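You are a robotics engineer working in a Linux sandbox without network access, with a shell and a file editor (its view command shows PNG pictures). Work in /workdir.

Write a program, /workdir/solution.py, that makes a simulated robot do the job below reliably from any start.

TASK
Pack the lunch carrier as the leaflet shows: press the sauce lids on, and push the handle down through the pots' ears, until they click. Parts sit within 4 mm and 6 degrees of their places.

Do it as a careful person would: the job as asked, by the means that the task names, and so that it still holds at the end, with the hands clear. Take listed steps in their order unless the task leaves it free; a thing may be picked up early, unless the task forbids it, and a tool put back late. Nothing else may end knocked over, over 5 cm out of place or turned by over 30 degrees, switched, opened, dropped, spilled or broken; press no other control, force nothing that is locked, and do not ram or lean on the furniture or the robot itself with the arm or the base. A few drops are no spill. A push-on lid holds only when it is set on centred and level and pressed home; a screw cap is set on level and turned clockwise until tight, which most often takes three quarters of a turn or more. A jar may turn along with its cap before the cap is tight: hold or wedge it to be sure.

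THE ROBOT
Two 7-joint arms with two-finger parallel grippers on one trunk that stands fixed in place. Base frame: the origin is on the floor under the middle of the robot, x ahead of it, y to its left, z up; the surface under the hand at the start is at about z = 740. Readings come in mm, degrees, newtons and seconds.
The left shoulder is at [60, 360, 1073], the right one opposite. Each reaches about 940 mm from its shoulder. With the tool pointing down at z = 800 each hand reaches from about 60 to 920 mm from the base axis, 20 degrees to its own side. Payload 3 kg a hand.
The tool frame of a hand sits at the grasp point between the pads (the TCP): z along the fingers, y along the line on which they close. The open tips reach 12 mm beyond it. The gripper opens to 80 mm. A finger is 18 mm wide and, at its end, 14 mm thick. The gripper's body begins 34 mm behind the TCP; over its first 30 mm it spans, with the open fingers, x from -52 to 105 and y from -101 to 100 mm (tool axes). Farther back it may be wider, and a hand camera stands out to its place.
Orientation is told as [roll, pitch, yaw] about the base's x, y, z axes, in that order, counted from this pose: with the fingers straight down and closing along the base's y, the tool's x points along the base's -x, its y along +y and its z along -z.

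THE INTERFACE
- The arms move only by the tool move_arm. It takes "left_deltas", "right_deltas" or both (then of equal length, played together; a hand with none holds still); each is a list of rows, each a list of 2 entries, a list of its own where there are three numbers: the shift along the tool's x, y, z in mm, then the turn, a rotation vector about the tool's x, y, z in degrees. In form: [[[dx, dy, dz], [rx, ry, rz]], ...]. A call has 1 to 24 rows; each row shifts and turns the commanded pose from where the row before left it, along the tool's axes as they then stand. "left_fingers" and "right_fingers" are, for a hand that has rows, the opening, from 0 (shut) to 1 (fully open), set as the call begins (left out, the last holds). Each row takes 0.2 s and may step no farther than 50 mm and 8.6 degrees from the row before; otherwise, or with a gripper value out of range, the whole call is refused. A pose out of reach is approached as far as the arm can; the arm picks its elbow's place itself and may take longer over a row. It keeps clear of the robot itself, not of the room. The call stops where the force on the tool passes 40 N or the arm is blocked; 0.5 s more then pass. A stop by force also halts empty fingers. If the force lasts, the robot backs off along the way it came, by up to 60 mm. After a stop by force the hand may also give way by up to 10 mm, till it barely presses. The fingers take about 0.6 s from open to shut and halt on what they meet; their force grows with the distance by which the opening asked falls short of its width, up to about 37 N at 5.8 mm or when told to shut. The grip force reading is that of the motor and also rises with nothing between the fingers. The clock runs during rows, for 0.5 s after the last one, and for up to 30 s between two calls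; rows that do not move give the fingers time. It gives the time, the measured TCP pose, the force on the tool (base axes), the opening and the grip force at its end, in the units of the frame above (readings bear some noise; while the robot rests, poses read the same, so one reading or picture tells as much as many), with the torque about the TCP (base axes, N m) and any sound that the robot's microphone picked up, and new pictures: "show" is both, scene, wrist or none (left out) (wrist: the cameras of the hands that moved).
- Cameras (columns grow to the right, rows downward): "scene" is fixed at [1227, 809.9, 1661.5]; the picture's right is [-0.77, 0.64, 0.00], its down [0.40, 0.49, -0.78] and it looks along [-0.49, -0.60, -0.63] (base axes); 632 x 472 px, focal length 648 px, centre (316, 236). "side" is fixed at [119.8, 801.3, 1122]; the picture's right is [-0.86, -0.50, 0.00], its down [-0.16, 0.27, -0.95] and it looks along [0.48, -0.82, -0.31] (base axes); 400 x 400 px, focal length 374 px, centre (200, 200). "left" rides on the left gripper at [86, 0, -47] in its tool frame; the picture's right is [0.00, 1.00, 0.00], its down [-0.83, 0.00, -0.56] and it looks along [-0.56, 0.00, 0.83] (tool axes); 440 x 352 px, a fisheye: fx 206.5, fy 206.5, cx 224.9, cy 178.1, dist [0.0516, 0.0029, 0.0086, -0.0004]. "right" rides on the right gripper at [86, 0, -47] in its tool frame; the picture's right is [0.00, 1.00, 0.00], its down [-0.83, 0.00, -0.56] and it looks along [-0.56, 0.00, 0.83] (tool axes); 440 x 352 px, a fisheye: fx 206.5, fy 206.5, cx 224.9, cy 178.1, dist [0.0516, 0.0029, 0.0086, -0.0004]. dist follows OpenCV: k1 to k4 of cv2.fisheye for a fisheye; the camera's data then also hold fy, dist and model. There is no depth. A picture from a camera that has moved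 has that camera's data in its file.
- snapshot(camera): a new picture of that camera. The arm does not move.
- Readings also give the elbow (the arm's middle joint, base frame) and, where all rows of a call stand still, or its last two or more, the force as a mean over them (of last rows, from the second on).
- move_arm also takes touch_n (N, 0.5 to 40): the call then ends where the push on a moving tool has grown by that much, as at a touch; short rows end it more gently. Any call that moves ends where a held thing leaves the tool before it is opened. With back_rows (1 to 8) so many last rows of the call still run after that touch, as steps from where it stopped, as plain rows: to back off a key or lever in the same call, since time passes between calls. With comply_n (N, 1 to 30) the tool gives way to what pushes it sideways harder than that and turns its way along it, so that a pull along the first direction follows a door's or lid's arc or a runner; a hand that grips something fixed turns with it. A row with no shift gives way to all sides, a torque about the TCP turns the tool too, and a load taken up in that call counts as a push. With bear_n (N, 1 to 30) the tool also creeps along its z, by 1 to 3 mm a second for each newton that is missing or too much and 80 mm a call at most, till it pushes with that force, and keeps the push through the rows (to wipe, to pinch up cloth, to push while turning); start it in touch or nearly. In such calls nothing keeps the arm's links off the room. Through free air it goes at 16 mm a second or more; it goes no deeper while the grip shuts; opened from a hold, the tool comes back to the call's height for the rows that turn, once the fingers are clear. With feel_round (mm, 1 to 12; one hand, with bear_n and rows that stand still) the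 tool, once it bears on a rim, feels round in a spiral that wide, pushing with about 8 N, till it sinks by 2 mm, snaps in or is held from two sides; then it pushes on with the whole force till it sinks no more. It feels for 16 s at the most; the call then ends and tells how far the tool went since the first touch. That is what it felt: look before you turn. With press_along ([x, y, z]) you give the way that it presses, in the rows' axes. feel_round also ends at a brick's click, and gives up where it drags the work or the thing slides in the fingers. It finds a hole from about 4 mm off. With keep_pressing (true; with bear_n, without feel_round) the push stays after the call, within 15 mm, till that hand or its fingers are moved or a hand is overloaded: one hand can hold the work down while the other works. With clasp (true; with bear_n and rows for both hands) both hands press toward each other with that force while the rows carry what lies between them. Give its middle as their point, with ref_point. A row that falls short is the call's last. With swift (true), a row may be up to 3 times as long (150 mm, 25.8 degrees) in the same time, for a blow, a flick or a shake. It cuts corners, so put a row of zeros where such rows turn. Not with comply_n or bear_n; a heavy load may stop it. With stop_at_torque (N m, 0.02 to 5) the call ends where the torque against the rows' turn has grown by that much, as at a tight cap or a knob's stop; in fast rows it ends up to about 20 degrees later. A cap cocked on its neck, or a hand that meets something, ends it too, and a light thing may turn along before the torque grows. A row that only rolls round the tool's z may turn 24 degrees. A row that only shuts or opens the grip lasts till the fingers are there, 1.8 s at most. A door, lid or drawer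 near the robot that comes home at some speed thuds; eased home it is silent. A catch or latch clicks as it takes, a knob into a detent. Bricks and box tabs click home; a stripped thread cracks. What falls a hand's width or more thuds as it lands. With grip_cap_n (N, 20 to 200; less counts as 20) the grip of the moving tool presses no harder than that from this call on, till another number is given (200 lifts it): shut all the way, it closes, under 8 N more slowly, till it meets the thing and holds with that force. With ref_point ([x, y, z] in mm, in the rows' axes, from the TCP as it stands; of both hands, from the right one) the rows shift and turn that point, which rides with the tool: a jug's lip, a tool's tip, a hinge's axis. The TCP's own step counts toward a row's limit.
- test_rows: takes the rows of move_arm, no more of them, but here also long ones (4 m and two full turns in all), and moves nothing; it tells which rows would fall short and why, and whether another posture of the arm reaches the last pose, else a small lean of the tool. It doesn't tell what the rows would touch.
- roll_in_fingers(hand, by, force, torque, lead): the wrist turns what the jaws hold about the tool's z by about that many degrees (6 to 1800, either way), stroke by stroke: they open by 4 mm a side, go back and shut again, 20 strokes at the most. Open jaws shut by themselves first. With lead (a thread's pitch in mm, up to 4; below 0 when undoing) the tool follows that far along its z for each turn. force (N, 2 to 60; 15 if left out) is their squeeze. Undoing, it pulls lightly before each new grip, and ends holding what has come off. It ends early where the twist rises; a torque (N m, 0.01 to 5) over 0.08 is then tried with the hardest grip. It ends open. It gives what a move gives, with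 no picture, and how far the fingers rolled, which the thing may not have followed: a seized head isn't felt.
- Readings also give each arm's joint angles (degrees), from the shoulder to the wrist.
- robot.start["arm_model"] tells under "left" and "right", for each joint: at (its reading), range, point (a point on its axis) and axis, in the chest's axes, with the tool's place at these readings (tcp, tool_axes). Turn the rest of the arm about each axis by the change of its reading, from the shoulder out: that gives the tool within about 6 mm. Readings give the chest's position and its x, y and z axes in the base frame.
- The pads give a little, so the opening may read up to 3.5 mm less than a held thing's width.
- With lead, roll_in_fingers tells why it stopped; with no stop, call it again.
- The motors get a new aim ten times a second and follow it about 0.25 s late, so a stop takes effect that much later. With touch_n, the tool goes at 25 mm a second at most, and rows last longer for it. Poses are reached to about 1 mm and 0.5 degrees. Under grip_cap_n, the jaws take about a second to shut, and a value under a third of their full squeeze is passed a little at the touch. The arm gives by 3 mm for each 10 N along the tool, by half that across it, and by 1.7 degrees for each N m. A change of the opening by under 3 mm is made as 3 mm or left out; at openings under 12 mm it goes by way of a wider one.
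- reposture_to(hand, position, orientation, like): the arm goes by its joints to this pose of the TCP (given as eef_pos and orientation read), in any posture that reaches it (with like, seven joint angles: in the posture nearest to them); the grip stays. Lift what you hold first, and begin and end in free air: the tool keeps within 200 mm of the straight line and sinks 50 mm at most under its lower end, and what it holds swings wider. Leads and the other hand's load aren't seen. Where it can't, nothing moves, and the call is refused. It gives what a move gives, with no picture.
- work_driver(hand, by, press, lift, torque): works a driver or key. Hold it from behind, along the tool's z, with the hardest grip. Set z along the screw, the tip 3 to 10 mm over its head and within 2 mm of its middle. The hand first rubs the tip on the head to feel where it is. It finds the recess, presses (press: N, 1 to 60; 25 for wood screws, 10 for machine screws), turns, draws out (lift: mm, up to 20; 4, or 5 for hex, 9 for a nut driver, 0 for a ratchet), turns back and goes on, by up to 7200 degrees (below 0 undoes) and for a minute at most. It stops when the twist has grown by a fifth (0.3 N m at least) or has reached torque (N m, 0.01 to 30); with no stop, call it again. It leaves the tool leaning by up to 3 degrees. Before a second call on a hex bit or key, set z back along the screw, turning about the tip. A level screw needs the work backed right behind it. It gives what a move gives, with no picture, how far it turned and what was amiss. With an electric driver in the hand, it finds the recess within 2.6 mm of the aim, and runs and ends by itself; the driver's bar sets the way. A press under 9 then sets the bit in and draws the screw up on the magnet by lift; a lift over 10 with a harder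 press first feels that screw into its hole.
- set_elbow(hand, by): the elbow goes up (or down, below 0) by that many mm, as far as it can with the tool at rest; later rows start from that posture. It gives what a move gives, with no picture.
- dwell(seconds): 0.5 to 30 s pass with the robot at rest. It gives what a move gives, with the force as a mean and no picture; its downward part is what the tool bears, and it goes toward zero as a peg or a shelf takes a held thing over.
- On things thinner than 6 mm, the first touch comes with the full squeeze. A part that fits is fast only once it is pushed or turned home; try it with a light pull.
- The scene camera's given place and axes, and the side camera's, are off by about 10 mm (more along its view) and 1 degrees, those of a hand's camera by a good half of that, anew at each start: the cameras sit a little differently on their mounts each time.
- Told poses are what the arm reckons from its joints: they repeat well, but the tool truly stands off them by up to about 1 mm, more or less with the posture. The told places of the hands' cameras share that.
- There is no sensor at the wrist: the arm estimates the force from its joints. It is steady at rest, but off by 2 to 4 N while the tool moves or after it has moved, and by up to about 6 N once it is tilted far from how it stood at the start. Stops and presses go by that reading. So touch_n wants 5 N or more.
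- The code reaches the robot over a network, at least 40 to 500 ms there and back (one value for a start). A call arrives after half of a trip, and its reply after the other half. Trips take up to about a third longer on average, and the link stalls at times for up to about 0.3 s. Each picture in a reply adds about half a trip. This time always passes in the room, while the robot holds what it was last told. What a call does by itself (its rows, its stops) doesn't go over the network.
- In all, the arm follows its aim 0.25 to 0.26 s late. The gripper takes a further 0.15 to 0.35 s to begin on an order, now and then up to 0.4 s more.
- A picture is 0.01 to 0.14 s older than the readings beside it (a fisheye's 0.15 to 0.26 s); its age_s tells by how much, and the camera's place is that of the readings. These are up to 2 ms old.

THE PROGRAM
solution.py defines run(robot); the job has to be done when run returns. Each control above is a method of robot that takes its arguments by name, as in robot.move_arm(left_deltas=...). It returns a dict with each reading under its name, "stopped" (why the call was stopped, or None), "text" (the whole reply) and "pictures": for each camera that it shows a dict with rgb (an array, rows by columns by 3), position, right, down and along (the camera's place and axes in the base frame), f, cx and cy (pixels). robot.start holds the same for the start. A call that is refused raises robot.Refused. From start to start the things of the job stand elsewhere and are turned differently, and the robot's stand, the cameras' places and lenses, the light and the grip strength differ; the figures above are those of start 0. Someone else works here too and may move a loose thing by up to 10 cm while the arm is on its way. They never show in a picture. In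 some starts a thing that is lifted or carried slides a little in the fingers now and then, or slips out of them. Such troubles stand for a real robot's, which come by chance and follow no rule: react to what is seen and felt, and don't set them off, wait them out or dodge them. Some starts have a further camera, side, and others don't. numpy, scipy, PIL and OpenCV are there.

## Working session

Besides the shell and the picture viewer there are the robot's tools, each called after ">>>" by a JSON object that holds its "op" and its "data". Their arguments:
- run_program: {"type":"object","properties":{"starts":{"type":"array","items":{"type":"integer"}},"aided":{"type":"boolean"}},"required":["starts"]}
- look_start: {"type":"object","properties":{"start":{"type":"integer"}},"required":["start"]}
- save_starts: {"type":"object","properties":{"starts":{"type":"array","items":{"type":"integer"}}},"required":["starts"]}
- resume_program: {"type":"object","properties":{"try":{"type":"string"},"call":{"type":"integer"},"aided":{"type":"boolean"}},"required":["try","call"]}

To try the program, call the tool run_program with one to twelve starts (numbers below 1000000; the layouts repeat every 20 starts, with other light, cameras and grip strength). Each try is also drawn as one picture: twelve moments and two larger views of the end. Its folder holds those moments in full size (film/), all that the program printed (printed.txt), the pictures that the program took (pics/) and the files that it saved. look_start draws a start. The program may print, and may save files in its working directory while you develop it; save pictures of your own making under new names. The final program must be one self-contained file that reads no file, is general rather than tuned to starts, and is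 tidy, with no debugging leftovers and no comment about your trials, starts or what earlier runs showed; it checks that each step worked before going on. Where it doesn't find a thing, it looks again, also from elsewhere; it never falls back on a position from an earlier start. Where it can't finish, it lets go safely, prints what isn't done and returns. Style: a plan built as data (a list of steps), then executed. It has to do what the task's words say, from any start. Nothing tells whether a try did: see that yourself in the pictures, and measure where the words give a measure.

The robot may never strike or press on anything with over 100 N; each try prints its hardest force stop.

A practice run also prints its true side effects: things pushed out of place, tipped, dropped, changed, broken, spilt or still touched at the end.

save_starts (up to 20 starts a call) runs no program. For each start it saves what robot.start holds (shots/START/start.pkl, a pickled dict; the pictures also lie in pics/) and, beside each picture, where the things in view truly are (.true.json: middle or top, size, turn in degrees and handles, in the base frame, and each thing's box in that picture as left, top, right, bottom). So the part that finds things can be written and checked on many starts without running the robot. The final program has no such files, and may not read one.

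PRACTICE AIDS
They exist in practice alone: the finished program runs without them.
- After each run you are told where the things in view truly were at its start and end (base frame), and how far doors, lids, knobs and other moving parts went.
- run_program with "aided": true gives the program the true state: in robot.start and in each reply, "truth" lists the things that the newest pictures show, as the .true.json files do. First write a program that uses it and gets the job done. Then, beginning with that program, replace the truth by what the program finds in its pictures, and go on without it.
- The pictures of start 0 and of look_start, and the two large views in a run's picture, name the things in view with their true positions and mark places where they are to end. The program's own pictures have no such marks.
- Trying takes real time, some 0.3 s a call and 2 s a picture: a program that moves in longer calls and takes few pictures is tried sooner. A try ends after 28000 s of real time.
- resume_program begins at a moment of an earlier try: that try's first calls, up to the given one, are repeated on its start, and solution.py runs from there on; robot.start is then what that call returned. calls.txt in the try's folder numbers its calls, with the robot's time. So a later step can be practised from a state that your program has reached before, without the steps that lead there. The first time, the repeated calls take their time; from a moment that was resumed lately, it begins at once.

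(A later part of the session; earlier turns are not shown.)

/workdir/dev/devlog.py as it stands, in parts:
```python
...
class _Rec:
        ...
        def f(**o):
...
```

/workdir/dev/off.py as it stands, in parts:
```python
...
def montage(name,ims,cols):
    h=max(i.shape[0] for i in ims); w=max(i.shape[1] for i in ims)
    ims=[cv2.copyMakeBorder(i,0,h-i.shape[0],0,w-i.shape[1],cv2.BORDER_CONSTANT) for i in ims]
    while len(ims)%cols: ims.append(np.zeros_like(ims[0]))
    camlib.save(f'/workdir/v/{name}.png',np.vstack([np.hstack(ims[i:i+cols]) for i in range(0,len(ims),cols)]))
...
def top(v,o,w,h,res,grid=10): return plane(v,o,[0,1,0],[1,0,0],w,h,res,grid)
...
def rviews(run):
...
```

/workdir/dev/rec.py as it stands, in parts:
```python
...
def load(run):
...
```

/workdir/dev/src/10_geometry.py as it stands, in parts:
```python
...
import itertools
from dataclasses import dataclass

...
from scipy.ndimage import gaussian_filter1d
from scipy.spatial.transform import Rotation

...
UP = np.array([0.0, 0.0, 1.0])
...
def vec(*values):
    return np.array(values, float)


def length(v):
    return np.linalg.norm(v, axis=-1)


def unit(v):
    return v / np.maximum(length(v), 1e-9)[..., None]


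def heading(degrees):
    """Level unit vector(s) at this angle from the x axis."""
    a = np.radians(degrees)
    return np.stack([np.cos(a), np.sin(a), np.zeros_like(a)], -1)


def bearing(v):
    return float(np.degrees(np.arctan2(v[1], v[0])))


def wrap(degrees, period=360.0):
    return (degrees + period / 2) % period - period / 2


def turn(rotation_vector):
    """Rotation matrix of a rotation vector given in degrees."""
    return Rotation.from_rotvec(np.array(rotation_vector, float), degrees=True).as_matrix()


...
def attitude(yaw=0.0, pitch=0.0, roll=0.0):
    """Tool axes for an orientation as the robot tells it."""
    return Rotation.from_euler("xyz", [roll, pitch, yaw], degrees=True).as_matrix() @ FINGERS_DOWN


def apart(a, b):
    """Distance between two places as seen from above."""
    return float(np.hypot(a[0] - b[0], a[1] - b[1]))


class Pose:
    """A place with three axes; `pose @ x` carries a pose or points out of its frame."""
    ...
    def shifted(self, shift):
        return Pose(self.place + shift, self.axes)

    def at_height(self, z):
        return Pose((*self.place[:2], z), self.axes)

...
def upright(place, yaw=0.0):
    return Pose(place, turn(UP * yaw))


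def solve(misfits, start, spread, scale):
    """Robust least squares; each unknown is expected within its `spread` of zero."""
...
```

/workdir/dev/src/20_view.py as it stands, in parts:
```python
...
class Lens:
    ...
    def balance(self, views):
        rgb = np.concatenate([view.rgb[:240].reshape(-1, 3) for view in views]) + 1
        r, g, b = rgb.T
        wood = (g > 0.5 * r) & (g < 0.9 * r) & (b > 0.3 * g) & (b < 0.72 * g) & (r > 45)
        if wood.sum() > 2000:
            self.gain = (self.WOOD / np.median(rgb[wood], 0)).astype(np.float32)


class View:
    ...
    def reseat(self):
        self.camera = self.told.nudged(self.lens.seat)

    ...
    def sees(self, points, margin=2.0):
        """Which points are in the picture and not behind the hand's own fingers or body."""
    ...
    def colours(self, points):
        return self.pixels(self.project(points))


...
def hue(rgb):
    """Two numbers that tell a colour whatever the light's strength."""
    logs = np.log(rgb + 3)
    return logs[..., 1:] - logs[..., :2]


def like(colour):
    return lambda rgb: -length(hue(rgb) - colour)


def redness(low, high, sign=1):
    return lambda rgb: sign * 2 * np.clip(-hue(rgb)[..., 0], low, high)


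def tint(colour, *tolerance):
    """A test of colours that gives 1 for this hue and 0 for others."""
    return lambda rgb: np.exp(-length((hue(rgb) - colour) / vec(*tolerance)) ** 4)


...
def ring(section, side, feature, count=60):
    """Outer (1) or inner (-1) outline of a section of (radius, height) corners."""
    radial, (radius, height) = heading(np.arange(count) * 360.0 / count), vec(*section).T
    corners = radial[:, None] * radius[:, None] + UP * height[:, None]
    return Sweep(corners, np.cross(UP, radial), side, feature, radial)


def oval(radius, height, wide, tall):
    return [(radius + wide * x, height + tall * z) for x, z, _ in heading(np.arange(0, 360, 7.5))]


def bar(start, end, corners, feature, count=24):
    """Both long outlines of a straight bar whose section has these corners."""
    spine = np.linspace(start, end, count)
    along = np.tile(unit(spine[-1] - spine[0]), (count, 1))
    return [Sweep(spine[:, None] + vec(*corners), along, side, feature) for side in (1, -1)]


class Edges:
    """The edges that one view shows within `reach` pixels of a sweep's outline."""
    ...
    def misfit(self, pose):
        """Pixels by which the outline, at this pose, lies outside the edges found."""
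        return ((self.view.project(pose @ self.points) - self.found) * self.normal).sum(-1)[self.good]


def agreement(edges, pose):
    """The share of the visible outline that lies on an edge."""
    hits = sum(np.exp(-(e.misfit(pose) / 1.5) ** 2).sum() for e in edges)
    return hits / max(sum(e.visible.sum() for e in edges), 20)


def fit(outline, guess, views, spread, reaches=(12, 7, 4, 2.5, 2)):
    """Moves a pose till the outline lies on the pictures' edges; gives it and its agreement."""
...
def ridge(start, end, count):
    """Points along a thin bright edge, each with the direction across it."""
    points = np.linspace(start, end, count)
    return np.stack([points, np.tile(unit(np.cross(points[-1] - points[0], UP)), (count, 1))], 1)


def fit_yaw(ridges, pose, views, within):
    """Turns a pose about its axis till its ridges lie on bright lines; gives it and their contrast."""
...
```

View /workdir/v/a.png

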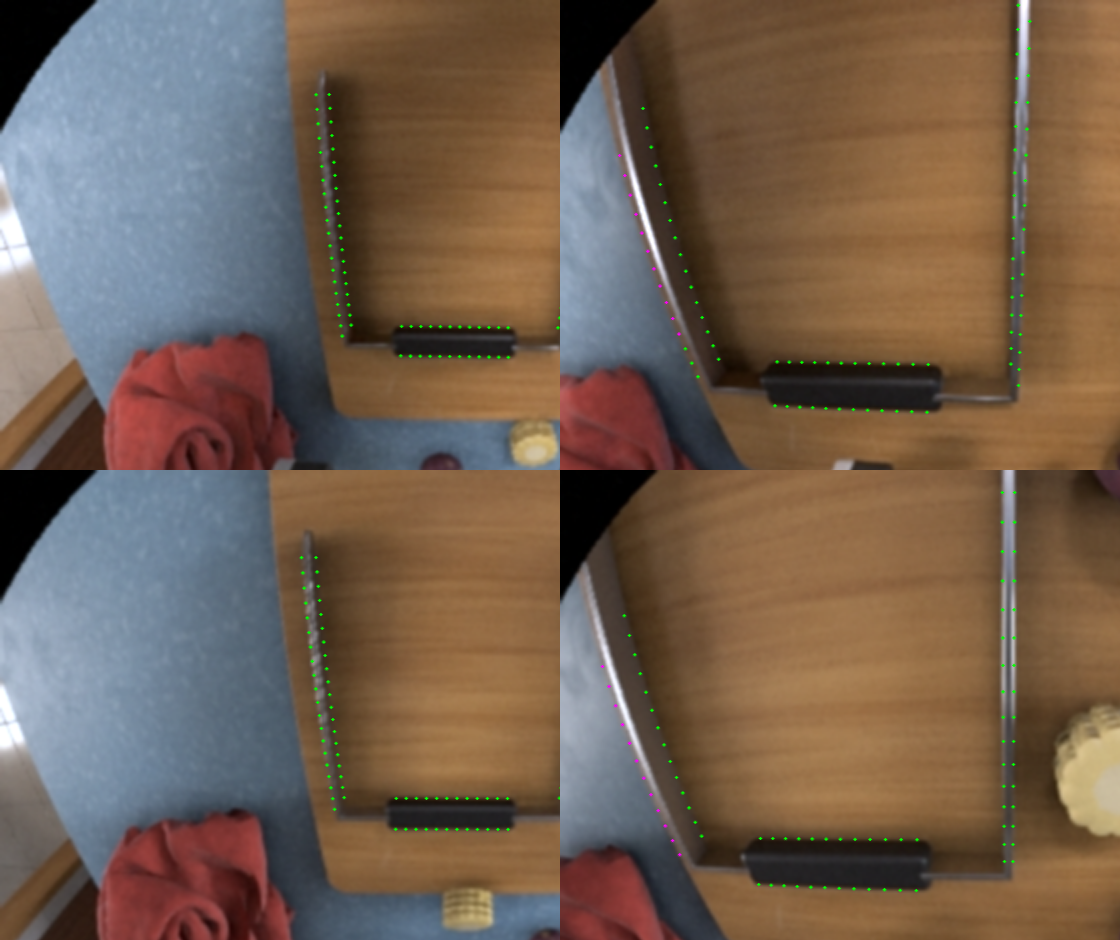

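```bash
cd /workdir/dev; python3 - <<'E'
s=open('src/20_view.py').read()
s=s.replace('''def tint(''','''def greyness(rgb):
    return -2 * np.clip(length(hue(rgb)), 0.12, 0.4)


def tint(''')
open('src/20_view.py','w').write(s)
E
cat > src/30_things.py <<'E'


# ---------------------------------------------------------------- the carrier's parts

TABLE, BOARD = 740.0, 748.0


@dataclass
class Block:
    """A solid under a flat top: a box with rounded corners or, with `wall`, only its wall."""

    top: Pose
    half: tuple = (0.0, 0.0)
    radius: float = 0.0
    wall: float = 0.0
    depth: float = np.inf

    def beside(self, points):
        out = np.abs((self.top.inverse @ points)[..., :2]) - self.half
        return length(np.maximum(out, 0)) + np.minimum(out.max(-1), 0) - self.radius

    def distance(self, points):
        beside, above = self.beside(points), (points - self.top.place) @ self.top.axis
        if self.wall:
            beside = np.abs(beside) - self.wall / 2
        return np.maximum(beside, np.maximum(above, -self.depth - above))


def disc(radius, height, x=0.0, wall=0.0):
    return Block(Pose((x, 0, height)), radius=radius, wall=wall, depth=height)


def box(x, half_x, half_y, height, depth=None):
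    return Block(Pose((x, 0, height)), (half_x, half_y), depth=depth or height)


def pinches(height, leans, offset=0.0):
    """Tool poses across a round thing; a leaning tool stands a little off its middle."""
    return [Pose((offset * np.sign(lean), 0, height), attitude(0, lean)) for lean in leans]


@dataclass(eq=False)
class Kind:
    """How one kind of part looks and is held. Lengths are in its own frame, z up from its underside."""

    name: str
    count: int
    radius: float           # of a circle round all of it
    foot: float             # radius of the face it stands on
    patch: tuple            # colour test, radius and height of the patch by which it is spotted
    outline: list
    blocks: list
    grips: list             # tool poses that hold it
    width: float            # what the fingers read when they hold it
    margin: float = 11.0    # how much wider they open to take it
    squeeze: float = 20.0
    drop: float = 0.0       # how far over its place it is let go, where the fingers can't go deeper
    turns: tuple = tuple(range(0, 360, 15))    # turns that leave it looking the same
    ridges: np.ndarray = None
    wall: object = None     # colour test of its outer wall


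WOOD = tint((-0.27, -0.35), 0.13, 0.22)
GREY = tint((0.0, 0.0), 0.12, 0.14)

POTATO = Kind(
    "potato", 4, radius=19.5, foot=0, patch=(tint((-0.42, 0.16), 0.22, 0.25), 17, 20),
    outline=[ring(oval(0, 16.2, 19.2, 17.5), 1, like((-0.42, 0.16)), 36)],
    blocks=[disc(19.5, 33)], grips=pinches(24.5, (0, 12, -12, 25, -25), 3), width=37.3, drop=8.5)

CORN = Kind(
    "corn slice", 4, radius=19, foot=18, patch=(tint((-0.11, -0.31), 0.1, 0.2), 17, 20),
    outline=[ring([(18.55, 3), (18.55, 24)], 1, None, 36)],
    blocks=[disc(19, 26)], grips=pinches(26, (0, 12, -12, 25, -25), 3), width=35.6, drop=7)

CUP = Kind(
    "sauce cup", 2, radius=23, foot=19, patch=(tint((-1.05, -0.12), 0.45, 0.3), 19, 20),
    outline=[ring([(19.9, 1), (23.1, 28.6)], 1, None, 36),
             ring([(21, 23.7), (21.4, 28.4)], -1, redness(0.2, 0.7, -1), 36)],
    blocks=[disc(23, 28)], grips=pinches(26, (0, 10, -10, 20, -20), 2), width=44.8)

SAUCE_LID = Kind(
    "sauce lid", 2, radius=25.5, foot=25, patch=(tint((-0.66, -0.55), 0.22, 0.42), 24, 8),
    outline=[ring([(25.5, 0.7), (25.5, 9.2)], 1, redness(0.2, 0.52), 36)],
    blocks=[disc(25.5, 9)], grips=pinches(12.8, (0,)), width=49.4)

RED_LID = Kind(
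    "red lid", 1, radius=66, foot=62, patch=(tint((-1.05, -0.05), 0.4, 0.25), 60, 8),
    outline=[ring([(61, 10.2)], 1, redness(0.2, 0.8)),
             ring([(11.4, 11.3), (11.7, 31)], 1, redness(0.2, 0.8, -1), 24)],
    blocks=[disc(66, 11), disc(12.5, 31)], grips=pinches(26, (0,)), width=23.8, squeeze=200)

EARS = np.concatenate(
    [ridge((x * 77.5, -9, 46), (x * 77.5, 9, 46), 10) for x in (1, -1)]
    + [ridge((x * 69, y, 46), (x * 76, y, 46), 5) for x in (1, -1) for y in (11.2, -11.2)])
DIVIDERS = np.concatenate([ridge(10 * way + 22 * UP, 56 * way + 22 * UP, 10) for way in heading(vec(0, 90, 180, 270))])
RINGS = np.array([(24.2 * way + vec(x, 0, 12.5), way) for x in (30, -30) for way in heading(np.arange(0, 360, 18))])


def pot(name, wall, ridges, fittings):
    """A pot, ears along its x; it is held by its wall."""
    return Kind(
        name, 1, radius=80, foot=58, patch=(GREY, 62, 44),
        outline=[ring(oval(64.6, 47.6, 1.6, 2.45), side, darkness) for side in (1, -1)],
        blocks=[disc(64.6, 50, wall=3), disc(64, 4.5), box(72, 7, 12.5, 46), box(-72, 7, 12.5, 46), *fittings],
        grips=[Pose(64.3 * heading(at) + 42 * UP, attitude(at + way)) for at in (45, 90, 135) for way in (90, -90)],
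        width=3, margin=19, squeeze=200, turns=(0, 180), ridges=np.concatenate([EARS, ridges]), wall=wall)


QUARTERED = [box(0, 63, 1.5, 22), box(0, 1.5, 63, 22)]
BLUE_POT = pot("blue pot", tint((0.25, 0.5), 0.35, 0.35), DIVIDERS, QUARTERED)
YELLOW_POT = pot("yellow pot", tint((-0.3, -1.3), 0.25, 0.6), DIVIDERS, QUARTERED)
GREEN_POT = pot("green pot", tint((0.5, -0.5), 0.5, 0.45), RINGS, [disc(24.2, 12.5, x, 2.5) for x in (30, -30)])

# The handle's frame sits in the middle of its bar, x along the bar, the legs reaching down its z.
LYING = np.array([[0.0, 0.0, 1.0], [1.0, 0.0, 0.0], [0.0, 1.0, 0.0]])
LEG = [(x, y, 0) for x in (-1.5, 1.5) for y in (-7.8, 7.8)]
HANDLE = Kind(
    "handle", 1, radius=80, foot=0, patch=(black, 24, 8),
    outline=[*bar((72.5, 0, -8), (72.5, 0, -155), LEG, greyness), *bar((-72.5, 0, -8), (-72.5, 0, -155), LEG, greyness),
             *bar((-36, 0, 0), (36, 0, 0), [(0, y, z) for y in (-6.6, 6.6) for z in (-7.6, 7.6)], darkness, 14)],
    blocks=[box(0, 74, 8, 2, 4), box(0, 40, 8, 8, 16), box(72.5, 1.5, 8, 2, 175), box(-72.5, 1.5, 8, 2, 175)],
    grips=[Pose((x, 8.5, -22), LYING.T @ attitude(0, 35)) for x in (72.5, -72.5)],
    width=2.4, margin=19, squeeze=200, turns=(0, 180))

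POTS = (BLUE_POT, YELLOW_POT, GREEN_POT)
KINDS = (*POTS, RED_LID, HANDLE, POTATO, CORN, CUP, SAUCE_LID)


@dataclass(eq=False)
class Thing:
    kind: Kind
    pose: Pose
    packed: bool = False

    @property
    def blocks(self):
        return [replace(block, top=self.pose @ block.top) for block in self.kind.blocks]
E
sed -i 's/from dataclasses import dataclass/from dataclasses import dataclass, replace/' src/10_geometry.py
cat > src/40_scene.py <<'E'


# ---------------------------------------------------------------- finding things

SURE = 0.5      # the agreement from which a fitted outline is believed


class Chart:
    """Several views, laid over each other on level planes round a place."""

    CELL = 3.0

    def __init__(self, views, middle=(660, -150), half=(300, 720)):
        x, y = (np.arange(m - h, m + h, self.CELL) for m, h in zip(middle, half))
        self.grid = np.stack([*np.meshgrid(x, y, indexing="ij"), np.zeros((len(x), len(y)))], -1)
        self.views, self.planes = views, {}

    def share(self, test, z):
        """How well each cell at height z passes a colour test; near views count most."""
        if z not in self.planes:
            points = self.grid + z * UP
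            self.planes[z] = [(view.colours(points), view.sees(points) * (300 / length(points - view.camera.place)) ** 6)
                              for view in self.views]
        total = sum(weight for _, weight in self.planes[z])
        return (sum(test(rgb) * weight for rgb, weight in self.planes[z]) / (total + 1e-3)).astype(np.float32)

    def match(self, share, pattern, reach):
        """How well the cells round each cell follow a pattern: its 1s less its -1s."""
        steps = np.arange(-(reach // self.CELL), reach // self.CELL + 1) * self.CELL
        signs = pattern(np.stack(np.broadcast_arrays(steps[:, None], steps, 0.0), -1))
        kernel = (signs > 0) / (signs > 0).sum() - (signs < 0) / (signs < 0).sum()
        return cv2.filter2D(share, -1, kernel, borderType=cv2.BORDER_CONSTANT)

    def spots(self, kind, floor=BOARD):
        """Places that look like a kind's patch, the likeliest first."""
        test, radius, height = kind.patch
        pattern = lambda p: (length(p) < radius) * 1.0 - (np.abs(length(p) - 1.5 * radius) < 0.25 * radius)
        score = self.match(self.share(test, floor + height), pattern, 1.8 * radius)
        while score.max() > 0.2:
            place = self.grid.reshape(-1, 3)[score.argmax()]
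            score[length(self.grid - place) < 1.7 * radius] = 0
            yield place

    def board(self):
        wood = cv2.morphologyEx((self.share(WOOD, BOARD) > 0.4).astype(np.uint8), cv2.MORPH_OPEN, np.ones((5, 5)))
        _, labels, stats, _ = cv2.connectedComponentsWithStats(wood)
        cells = self.grid[labels == 1 + stats[1:, cv2.CC_STAT_AREA].argmax()]
        middle, size, yaw = cv2.minAreaRect(cells[:, :2].astype(np.float32))
        return Block(upright((*middle, BOARD), yaw), tuple(vec(*size) / 2 + 1))

    def leaflet(self):
        """The leaflet's slanted face, found by its lower edge."""
        paper, best = self.share(GREY, TABLE), (-1, None)
        for yaw in range(-24, 25, 2):
            def pattern(p):
                x, y, _ = np.moveaxis(p @ turn(UP * yaw), -1, 0)
                return np.where((x > 0) & (np.abs(y) < 220), 1, -1) * (np.abs(x - 10) < 30) * (np.abs(y) < 260)

            score = self.match(paper, pattern, 270)
            best = max(best, (score.max(), upright(self.grid.reshape(-1, 3)[score.argmax()] + TABLE * UP, yaw)),
                       key=lambda pair: pair[0])
        return Block(best[1] @ Pose(axes=turn((0, -55, 0))) @ Pose((150, 0, 0)), (160, 230))


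def nearest(views, place, count=4):
    seeing = [view for view in views if view.sees(place, margin=6)] or views
    return sorted(seeing, key=lambda view: length(view.camera.place - place))[:count]


def measure(kind, guess, views, spread, yaw_within=5):
    """Fits a part to the views; gives its pose and their agreement with it."""
    pose, agreed = fit(kind.outline, guess, views, spread)
    if kind.ridges is not None:
        pose, _ = fit_yaw(kind.ridges, pose, views, yaw_within)
    return pose, agreed


def wall_share(kind, pose, views):
    """How much of a pot's outer wall, where the views face it, has the colour of this kind."""
    outward = heading(np.arange(0, 360, 6))
    points = pose.place + 65 * outward + 22 * UP
    seen = [kind.wall(view.colours(points))[view.sees(points) & ((unit(view.camera.place - points) * outward).sum(-1) > 0.3)]
            for view in views]
    return np.concatenate(seen + [np.zeros(5)]).mean()


def calibrate(lens, views):
    """Finds how a camera truly sits on its hand, from the pots' rims seen from many sides."""
    lens.balance(views)
    rim = BLUE_POT.outline
    fits = [fit(rim, Pose(place + BOARD * UP), nearest(views, place + BOARD * UP), (15, 15, 25, 0, 0, 0), (16, 10, 6, 4))
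            for place in itertools.islice(Chart(views).spots(BLUE_POT), 8)]
    pots = [pose.at_height(BOARD) for pose, _ in sorted(fits, key=lambda f: -f[1])[:len(POTS)]]
    change = np.zeros(6 + 2 * len(pots))

    def apply(x):
        lens.seat = x[:6]
        for view in views:
            view.reseat()
        return [pose.shifted((*shift, 0)) for pose, shift in zip(pots, x[6:].reshape(-1, 2))]

    for reach in (16, 10, 6, 4, 3, 2):
        edges = [[Edges(view, sweep, pose, reach) for view in views for sweep in rim] for pose in apply(change)]
        misfits = lambda x: np.concatenate([e.misfit(pose) for group, pose in zip(edges, apply(x)) for e in group])
        change = solve(misfits, change, np.repeat((10, 1, 20), (3, 3, len(change) - 6)), max(0.5, reach / 5))
    return np.median([agreement(group, pose) for group, pose in zip(edges, apply(change))]) > SURE - 0.1


class Scene:
    """What is known of the work place: the board, the leaflet and every part seen so far."""

    def __init__(self, views):
        chart = Chart(views)
        self.board, self.leaflet, self.things = chart.board(), chart.leaflet(), []
        self.notice(chart)

    def all(self, kind):
        return [thing for thing in self.things if thing.kind is kind]

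    def blocks(self, but=None):
        """All that a hand must keep off; fingertips may come close to the board and the table."""
        ground = [replace(self.board, top=self.board.top.shifted(-3 * UP)), Block(Pose((0, 0, TABLE - 3)), (3e3, 3e3))]
        return [*ground, self.leaflet, *(block for thing in self.things if thing is not but for block in thing.blocks)]

    def rests(self, kind, place, chart):
        """The ways in which a part may lie at a place, each with how far its pose may be off."""
        if kind is HANDLE:
            dark = chart.share(black, BOARD + 8) * (length(chart.grid - place) < 55)
            offsets = (chart.grid - place) * dark[..., None]
            along = np.linalg.svd(offsets.reshape(-1, 3), full_matrices=False)[2][0]
            return [(upright(place + (BOARD + 8) * UP, bearing(along) + side) @ Pose(axes=LYING), (10, 0, 10, 0, 3, 0))
                    for side in (90, -90)]
        out = self.board.beside(place)
        rests = [(Pose(place + z * UP), (8, 8, 0.5, 0.3, 0.3, 0))
                 for z, possible in ((BOARD, out < 8), (TABLE, out > kind.foot - 8)) if possible]
        if kind.foot and -10 < out < kind.foot + 8:
            outward = unit(self.board.beside(place + 4 * np.eye(3)) - self.board.beside(place - 4 * np.eye(3)))
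            tilt = np.arctan2(BOARD - TABLE, kind.foot + max(out - 0.3 * kind.patch[2], -3))
            over_edge = Pose(place + (TABLE + kind.foot * np.sin(tilt)) * UP, turn(np.cross(UP, outward) * np.degrees(tilt)))
            rests.append((over_edge.shifted(-outward * kind.patch[2] * np.sin(tilt)), (8, 8, 2, 5, 5, 0)))
        return rests

    def sightings(self, kind, chart):
        """The loose parts of a kind that a chart shows, as poses."""
        found = []
        for place in itertools.islice(chart.spots(kind), kind.count + 6):
            taken = [t for t in self.things if (t.packed or t.kind.radius > 2 * kind.radius) and t.kind is not HANDLE]
            if self.leaflet.distance(place + BOARD * UP) < 0 or any(apart(place, t.pose.place) < 66 for t in taken):
                continue
            if kind.wall and wall_share(kind, Pose(place + BOARD * UP), chart.views) < 0.15:
                continue
            views = nearest(chart.views, place + BOARD * UP)
            found += sorted((measure(kind, guess, views, spread, 90) for guess, spread in self.rests(kind, place, chart)),
                            key=lambda f: -f[1])[:1]
        return [pose for pose, agreed in sorted(found, key=lambda f: -f[1]) if agreed > SURE]

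    def notice(self, chart):
        """Brings the loose parts up to date from a chart; gives those that it shows."""
        seen = []
        for kind in KINDS:
            loose = [thing for thing in self.all(kind) if not thing.packed]
            poses = self.sightings(kind, chart)[:len(loose) + kind.count - len(self.all(kind))]
            loose += [Thing(kind, Pose()) for _ in range(len(poses) - len(loose))]
            gaps = np.array([[apart(pose.place, thing.pose.place) ** 0.5 for thing in loose] for pose in poses])
            for i, j in zip(*linear_sum_assignment(gaps.reshape(len(poses), len(loose)))):
                loose[j].pose = poses[i]
                seen.append(loose[j])
        self.things += [thing for thing in seen if thing not in self.things]
        return seen
E
sed -i 's/^from scipy.spatial/from scipy.optimize import linear_sum_assignment\nfrom scipy.spatial/' src/10_geometry.py
cat > t_scene.py <<'E'
from off import *
import off
S=pickle.load(open('seats.pkl','rb'))
NM={'blue pot':'blue','yellow pot':'yellow','green pot':'green','red lid':'red','potato':'potato','corn slice':'corn','sauce cup':'chilli','sauce lid':'cup lid'}
def compare(things,T,lim=3):
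    out=[]
    for k in KINDS:
        mine=[t for t in things if t.kind is k]
        if len(mine)!=k.count: out.append(f'COUNT {k.name} {len(mine)}')
        for t in mine:
            if k is HANDLE: out.append(f'handle {t.pose.place[:2].round()} {bearing(t.pose.axis):.1f}'); continue
            u=min((u for u in T if NM[k.name] in u['name']),key=lambda u:apart(u['centre'],t.pose.place)); e=t.pose@vec(0,0,u['size'][2]/2)-u['centre']
            dy=wrap(t.pose.yaw-u['yaw'],180) if k.wall else 0; dt=0 if k is POTATO else t.pose.tilt-u['tilt']
            if length(e)>lim or abs(dy)>1.3 or abs(dt)>3: out.append(f"{k.name}@{u['centre']} e{e.round(1)} yaw{dy:.1f} tilt{t.pose.tilt:.0f}/{u['tilt']}")
    return out
if __name__=='__main__':
  ims=[]
  for s in map(int,sys.argv[1:]):
    T,VV=rviews(f'006_start{s}'); W=[]; t=time.time()
    for h in VV:
        V=[v for v in VV[h] if v.tag.startswith(('cal','survey'))]; ok=calibrate(V[0].lens,V); print(s,h,ok,V[0].lens.seat-S[s,h],round(time.time()-t)); W+=V
    sc=Scene(W); print(round(time.time()-t),'board',sc.board.top.place,np.round(sc.board.half),round(sc.board.top.yaw,1),'leaf',sc.leaflet.top@vec(-150,0,0),round(sc.leaflet.top.yaw))
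    print('   ','\n    '.join(compare(sc.things,T)))
    c=Chart(W); im=np.stack([c.share(lambda x:x[...,k],748) for k in range(3)],-1).clip(0,255).astype(np.uint8)
    for b in [sc.board]+sc.blocks()[2:]:
        d=(b.distance(c.grid+UP*747)<0).astype(np.uint8); im[cv2.dilate(d,np.ones((3,3)))>d]=(0,255,0)
    ims.append(cv2.resize(im,None,fx=1.6,fy=1.6))
  montage('a',ims,2)
E
python3 t_scene.py 21 22 28 33 35 37
```

```text
21 right True [ 0.13  0.65 -0.99  0.03 -0.02 -0.03] 1
21 left True [ 0.08 -0.47  0.73 -0.01 -0.01 -0.03] 2
9 board [ 602.58 -100.58  748.  ] [164. 430.] 0.6 leaf [795. -45. 740.] -4
    handle [ 680. -435.] -0.5
    corn slice@[779.0, -367.0, 753.0] e[0.6 1.4 0.9] yaw0.0 tilt23/0
22 right True [ 0.09  0.53 -0.84  0.01 -0.01 -0.03] 1
22 left True [ 0.16 -0.55  0.8  -0.02 -0.02 -0.03] 3
9 board [601.5 -54.  748. ] [430. 162.] 90.0 leaf [792. -39. 740.] 2
    handle [ 678. -388.] -0.4
    corn slice@[763.0, -373.0, 759.0] e[-0.1 -1.6 -1.3] yaw0.0 tilt26/29
    sauce lid@[456.0, 371.0, 751.0] e[ 0.9 -2.8  1.1] yaw0.0 tilt0/14
28 right True [ 0.02  0.29 -0.38  0.01  0.   -0.01] 1
28 left True [ 0.2  -0.74  1.27 -0.   -0.02 -0.08] 3
9 board [ 602.36 -268.63  748.  ] [159. 429.] 0.3 leaf [ 783. -261.  740.] -2
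    handle [ 685. -604.] 0.5
33 right True [-0.2   0.28 -0.03 -0.    0.05 -0.03] 1
33 left True [ 0.01 -0.17  0.23 -0.    0.   -0.01] 3
10 board [ 601.5 -153.   748. ] [158. 427.] 0.0 leaf [ 822. -159.  740.] 0
    handle [ 681. -487.] -0.2
    COUNT sauce cup 1
35 right True [ 0.13  0.25 -0.53  0.   -0.02 -0.01] 1
35 left True [ 0.11 -0.15  0.67  0.02 -0.02 -0.02] 3
9 board [ 609. -183.  748.] [298. 166.] 90.0 leaf [ 828. -120.  740.] 0
    red lid@[748.0, 370.0, 763.0] e[ 3.5  1.9 -6.5] yaw0.0 tilt0/0
    COUNT handle 0
    COUNT sauce cup 0
    sauce lid@[495.0, 396.0, 749.0] e[ 0.7 -0.5 -4.3] yaw0.0 tilt0/11
    sauce lid@[440.0, 262.0, 752.0] e[ 1.7  3.  -7.2] yaw0.0 tilt0/18
37 right True [ 0.01  0.04 -0.11 -0.   -0.    0.  ] 1
37 left True [ 0.22  0.08  0.33  0.   -0.05  0.01] 3
9 board [ 600.8  -195.86  748.  ] [160. 429.] 0.4 leaf [ 840. -195.  740.] -4
    handle [ 684. -530.] 0.3
    corn slice@[777.0, -489.0, 757.0] e[-0.1  0.9 -0.8] yaw0.0 tilt20/17
    sauce cup@[551.0, 231.0, 762.0] e[ 0.5  0.2 -2.2] yaw0.0 tilt8/0
```

View /workdir/v/a.png

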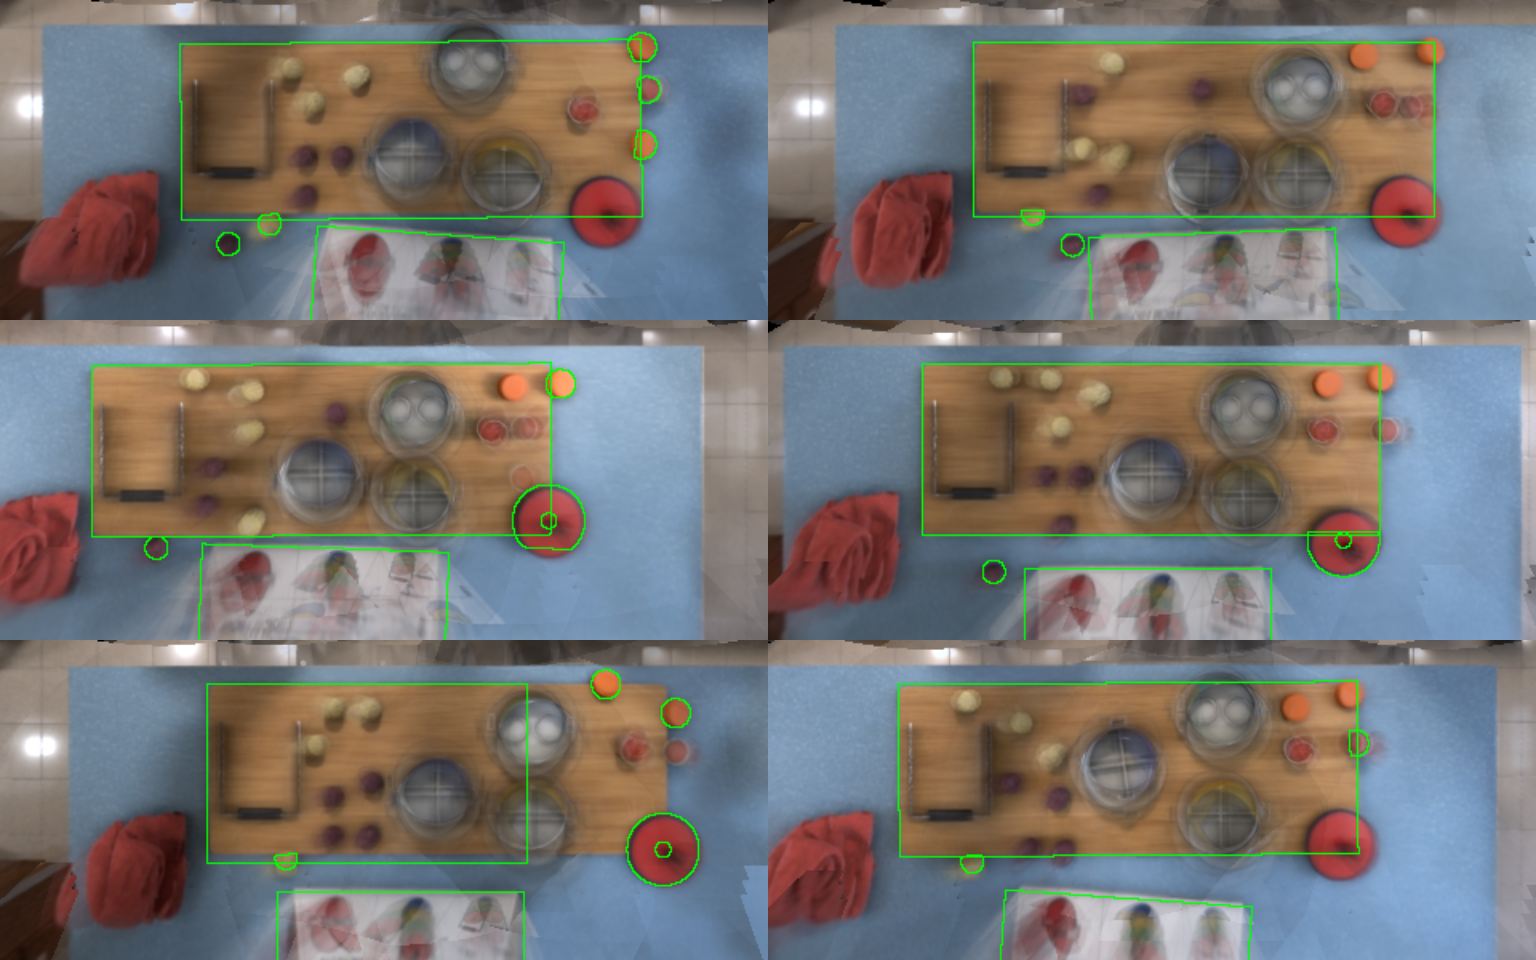

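```bash
cd /workdir/dev; python3 - <<'E'
s=open('src/40_scene.py').read()
a=s.index('    def board(self):'); b=s.index('def nearest(')
s=s[:a]+'''    def locate(self, test, z, half, yaws, sides):
        """The pose of a rectangle of one colour, by those of its borders that lie in `sides`."""
        share, found = self.share(test, z), []
        for yaw in yaws:
            def pattern(p):
                p = p @ turn(UP * yaw)
                out = Block(Pose(), half).beside(p)
                return -np.sign(out) * (np.abs(out) < 18) * sides(p)

            score = self.match(share, pattern, length(vec(*half)) + 18)
            found.append((score.max(), upright(self.grid.reshape(-1, 3)[score.argmax()] + z * UP, yaw)))
        return best_of(found)

    def board(self):
        return Block(self.locate(WOOD, BOARD, BOARD_HALF, range(-6, 7), lambda p: True), BOARD_HALF)

    def leaflet(self):
        """The leaflet's slanted face, which rises from its near edge."""
        foot = self.locate(GREY, TABLE, (25, 220), range(-24, 25, 2), lambda p: p[..., 0] < 10)
        return Block(foot @ Pose((-25, 0, 0), turn((0, -55, 0))) @ Pose((150, 0, 0)), (160, 230))


def best_of(scored):
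    return max(scored, key=lambda pair: pair[0])[1]


'''+s[b:]
s=s.replace('''def nearest(views, place, count=4):
    seeing = [view for view in views if view.sees(place, margin=6)] or views
    return sorted(seeing, key=lambda view: length(view.camera.place - place))[:count]
''','''def nearest(views, place):
    """Those views that show a place best."""
    far = {view: length(view.camera.place - place) + 1e3 * (not view.sees(place, margin=6)) for view in views}
    return [view for view in sorted(far, key=far.get)[:4] if far[view] < min(far.values()) + 90]
''')
open('src/40_scene.py','w').write(s)
s=open('src/30_things.py').read()
s=s.replace('TABLE, BOARD = 740.0, 748.0\n','TABLE, BOARD = 740.0, 748.0\nBOARD_HALF = (158.0, 428.0)\n')
open('src/30_things.py','w').write(s)
E
cat > t_cand.py <<'E'
from t_scene import *
for s in map(int,sys.argv[1:]):
    T,VV=rviews(f'006_start{s}'); W=[]
    for h in VV:
        V=[v for v in VV[h] if v.tag.startswith(('cal','survey'))]; calibrate(V[0].lens,V); W+=V
    sc=Scene(W); c=Chart(W); print(s,'board',sc.board.top.place,round(sc.board.top.yaw,1),'leaf',sc.leaflet.top@vec(-150,0,0),round(sc.leaflet.top.yaw), compare(sc.things,T))
    for k in KINDS[2:]:
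        test,radius,height=k.patch
        score=c.match(c.share(test,748+height),lambda p: (length(p) < radius) * 1.0 - (np.abs(length(p) - 1.5 * radius) < 0.25 * radius),1.8*radius)
        o=[]
        for p in itertools.islice(c.spots(k),10):
            if sc.leaflet.distance(p+748*UP)<0: continue
            v=nearest(W,p+748*UP)
            o.append(f"{score[length(c.grid-p)<.1][0]:.2f}:"+'/'.join(f'{measure(k,g,v,sp,90)[1]:.2f}' for g,sp in sc.rests(k,p,c))+(f' {[round(float(wall_share(q,Pose(p+748*UP),W)),2) for q in POTS]}' if k.wall else ''))
        print('   ',k.name,' '.join(o))
E
python3 t_cand.py 21 22 28 33 35 37
```

```text
21 board [ 600. -102.  748.] 0.0 leaf [797.06 -43.26 740.  ] -4 ['handle [ 679. -435.] -0.3', 'sauce cup@[526.0, 342.0, 759.0] e[ 0.4  1.5 -1.8] yaw0.0 tilt18/15']
    green pot 0.90:0.69 [0.52, 0.0, 0.0] 0.80:0.70 [0.0, 0.75, 0.0] 0.79:0.74 [0.0, 0.0, 0.53] 0.50:0.06 [0.07, 0.0, 0.0] 0.40:0.01 [0.25, 0.0, 0.0] 0.33:0.06 [0.08, 0.0, 0.02] 0.32:0.03 [0.07, 0.0, 0.0]
    red lid 0.85:0.74/0.77 0.49:0.20 0.44:0.34
    handle 0.46:0.30/0.10 0.37:0.69/0.38 0.33:0.12/0.17 0.31:0.03/0.03 0.30:0.59/0.26 0.30:0.25/0.08 0.29:0.13/0.11 0.28:0.08/0.11 0.28:0.20/0.03 0.26:0.11/0.12
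    potato 0.91:0.91 0.89:0.91 0.84:0.86 0.74:0.98 0.26:0.33 0.24:0.36
    corn slice 0.81:0.77 0.78:0.80 0.76:0.75 0.60:0.85/0.82
    sauce cup 0.74:0.70 0.47:0.64/0.74 0.39:0.24 0.38:0.29/0.30 0.34:0.26 0.31:0.23 0.31:0.23/0.21 0.30:0.21
    sauce lid 0.78:0.69/0.87 0.61:0.76/0.97 0.40:0.16 0.33:0.33 0.33:0.32
22 board [600. -54. 748.] 0.0 leaf [794.02 -39.87 740.  ] 2 ['handle [ 678. -388.] -0.3', 'corn slice@[763.0, -373.0, 759.0] e[-1.1 -1.9  0. ] yaw0.0 tilt26/29', 'sauce lid@[456.0, 371.0, 751.0] e[ 0.9 -2.8  1.1] yaw0.0 tilt0/14']
    green pot 0.86:0.72 [0.0, 0.0, 0.58] 0.77:0.61 [0.64, 0.0, 0.0] 0.76:0.65 [0.0, 0.78, 0.0] 0.50:0.04 [0.01, 0.0, 0.01] 0.34:0.07 [0.05, 0.0, 0.0] 0.25:0.04 [0.05, 0.01, 0.0]
    red lid 0.79:0.76/0.77 0.52:0.24 0.43:0.22
    handle 0.65:0.02/0.10 0.41:0.09/0.08 0.40:0.07/0.03 0.40:0.07/0.05 0.35:0.06/0.03 0.31:0.59/0.29 0.29:0.11/0.08 0.28:0.14/0.22 0.25:0.05/0.07 0.24:0.08/0.10
    potato 0.94:0.89 0.87:0.84 0.81:0.86 0.56:0.87 0.20:0.26
    corn slice 0.76:0.79 0.71:0.82 0.69:0.72/0.92 0.69:0.81 0.22:0.29 0.20:0.20
    sauce cup 0.78:0.74 0.62:0.62 0.41:0.29/0.29 0.37:0.29 0.35:0.23 0.32:0.19/0.18 0.32:0.42 0.30:0.27
    sauce lid 0.87:0.86 0.74:0.56 0.37:0.33 0.23:0.31
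28 board [ 603. -270.  748.] 0.0 leaf [ 785. -264.  740.] 0 ['handle [ 685. -605.] 0.1']
    green pot 0.89:0.56 [0.57, 0.0, 0.0] 0.86:0.72 [0.0, 0.0, 0.65] 0.74:0.73 [0.0, 0.82, 0.0] 0.60:0.23 [0.03, 0.0, 0.0] 0.43:0.04 [0.01, 0.0, 0.0] 0.42:0.04 [0.0, 0.0, 0.0] 0.32:0.12 [0.09, 0.0, 0.0]
    red lid 0.77:0.80/0.82 0.58:0.28 0.29:0.27
    handle 0.30:0.58/0.32 0.28:0.15/0.20 0.26:0.05/0.03 0.25:0.19/0.13 0.22:0.12/0.11 0.21:0.19/0.58
    potato 0.93:0.81 0.85:0.91 0.83:0.94 0.70:0.88
    corn slice 0.83:0.88 0.70:0.75 0.70:0.89 0.62:0.71 0.23:0.28
    sauce cup 0.73:0.74 0.62:0.60 0.44:0.32 0.36:0.27/0.36 0.36:0.26 0.30:0.23 0.30:0.44 0.29:0.28
    sauce lid 0.71:0.91 0.63:0.84/0.93
33 board [ 600. -153.  748.] 0.0 leaf [359. 348. 740.] 0 ['COUNT red lid 0', 'handle [ 681. -487.] -0.2', 'potato@[828.0, -447.0, 758.0] e[ 2.8 -0.9 -1.4] yaw0.0 tilt0/130', 'COUNT sauce cup 0', 'COUNT sauce lid 0']
    green pot 0.88:0.75 [0.56, 0.0, 0.0] 0.87:0.73 [0.0, 0.0, 0.51] 0.80:0.77 [0.0, 0.81, 0.0] 0.53:0.12 [0.0, 0.0, 0.08] 0.52:0.15 [0.01, 0.0, 0.02] 0.46:0.08 [0.01, 0.0, 0.0] 0.43:0.03 [0.11, 0.0, 0.0] 0.39:0.16 [0.09, 0.02, 0.01]
    red lid 0.50:0.20 0.39:0.36 0.27:0.23
    handle 0.52:0.20/0.21 0.51:0.20/0.40 0.46:0.17/0.23 0.45:0.05/0.07 0.42:0.05/0.06 0.41:0.32/0.74 0.32:0.09/0.11 0.31:0.73/0.16
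    potato 0.89:0.91 0.86:0.93 0.82:0.90 0.71:0.93 0.30:0.28 0.30:0.46
    corn slice 0.77:0.87 0.74:0.73 0.72:0.93 0.68:0.84 0.23:0.22 0.22:0.39 0.21:0.11
    sauce cup 0.68:0.41 0.42:0.24 0.35:0.26 0.33:0.32 0.32:0.31 0.29:0.27
    sauce lid 0.41:0.33 0.35:0.21
35 board [600. -51. 748.] 0.0 leaf [ 833. -120.  740.] 0 ['handle [ 681. -385.] -0.2', 'sauce cup@[566.0, 393.0, 758.0] e[ 0.6 -0.6 -1.1] yaw0.0 tilt18/15']
    green pot 0.90:0.70 [0.34, 0.0, 0.0] 0.87:0.70 [0.0, 0.03, 0.33] 0.81:0.70 [0.0, 0.81, 0.0] 0.50:0.06 [0.04, 0.0, 0.01] 0.32:0.10 [0.03, 0.0, 0.0] 0.22:0.04 [0.04, 0.0, 0.01] 0.22:0.04 [0.07, 0.0, 0.0]
    red lid 0.85:0.78/0.78 0.49:0.13 0.42:0.21
    handle 0.43:0.29/0.10 0.42:0.10/0.05 0.38:0.29/0.08 0.37:0.13/0.12 0.37:0.17/0.27 0.36:0.14/0.07 0.34:0.53/0.28 0.34:0.24/0.19 0.33:0.06/0.09 0.31:0.08/0.05
    potato 0.89:0.91 0.87:0.93 0.87:0.89 0.86:0.91 0.22:0.50
    corn slice 0.89:0.55 0.81:0.74 0.80:0.75 0.65:0.92 0.28:0.15 0.24:0.42
    sauce cup 0.70:0.67 0.41:0.31 0.40:0.59/0.67 0.35:0.24/0.23 0.35:0.27 0.35:0.38 0.32:0.27 0.32:0.24/0.18 0.32:0.27
    sauce lid 0.88:0.70/0.88 0.65:0.92 0.39:0.26 0.35:0.22 0.35:0.53 0.27:0.26
37 board [ 603. -198.  748.] 0.0 leaf [ 839.06 -199.26  740.  ] -4 ['handle [ 684. -530.] 0.3', 'corn slice@[777.0, -489.0, 757.0] e[ 0.6  0.9 -0.9] yaw0.0 tilt22/17', 'sauce cup@[551.0, 231.0, 762.0] e[ 0.5  0.2 -2.2] yaw0.0 tilt8/0']
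    green pot 0.89:0.79 [0.69, 0.0, 0.0] 0.87:0.81 [0.0, 0.83, 0.0] 0.82:0.81 [0.0, 0.0, 0.49] 0.50:0.11 [0.1, 0.0, 0.0] 0.48:0.00 [0.12, 0.0, 0.0] 0.47:0.11 [0.1, 0.0, 0.0] 0.43:0.00 [0.22, 0.0, 0.0]
    red lid 0.78:0.79 0.51:0.29 0.43:0.27
    handle 0.37:0.33/0.70 0.29:0.15/0.17 0.27:0.05/0.06 0.26:0.06/0.08 0.26:0.00/0.02 0.24:0.11/0.10 0.22:0.07/0.08 0.21:0.12/0.06 0.20:0.27/0.09
    potato 0.93:0.94 0.85:0.88 0.84:0.93 0.81:0.90 0.23:0.49 0.22:0.32
    corn slice 0.84:0.89 0.83:0.87 0.63:0.59/0.81 0.63:0.90
    sauce cup 0.77:0.85 0.62:0.61/0.63 0.45:0.29 0.34:0.29/0.30 0.33:0.20 0.32:0.28 0.31:0.28 0.30:0.19
    sauce lid 0.88:0.91 0.78:0.89
```

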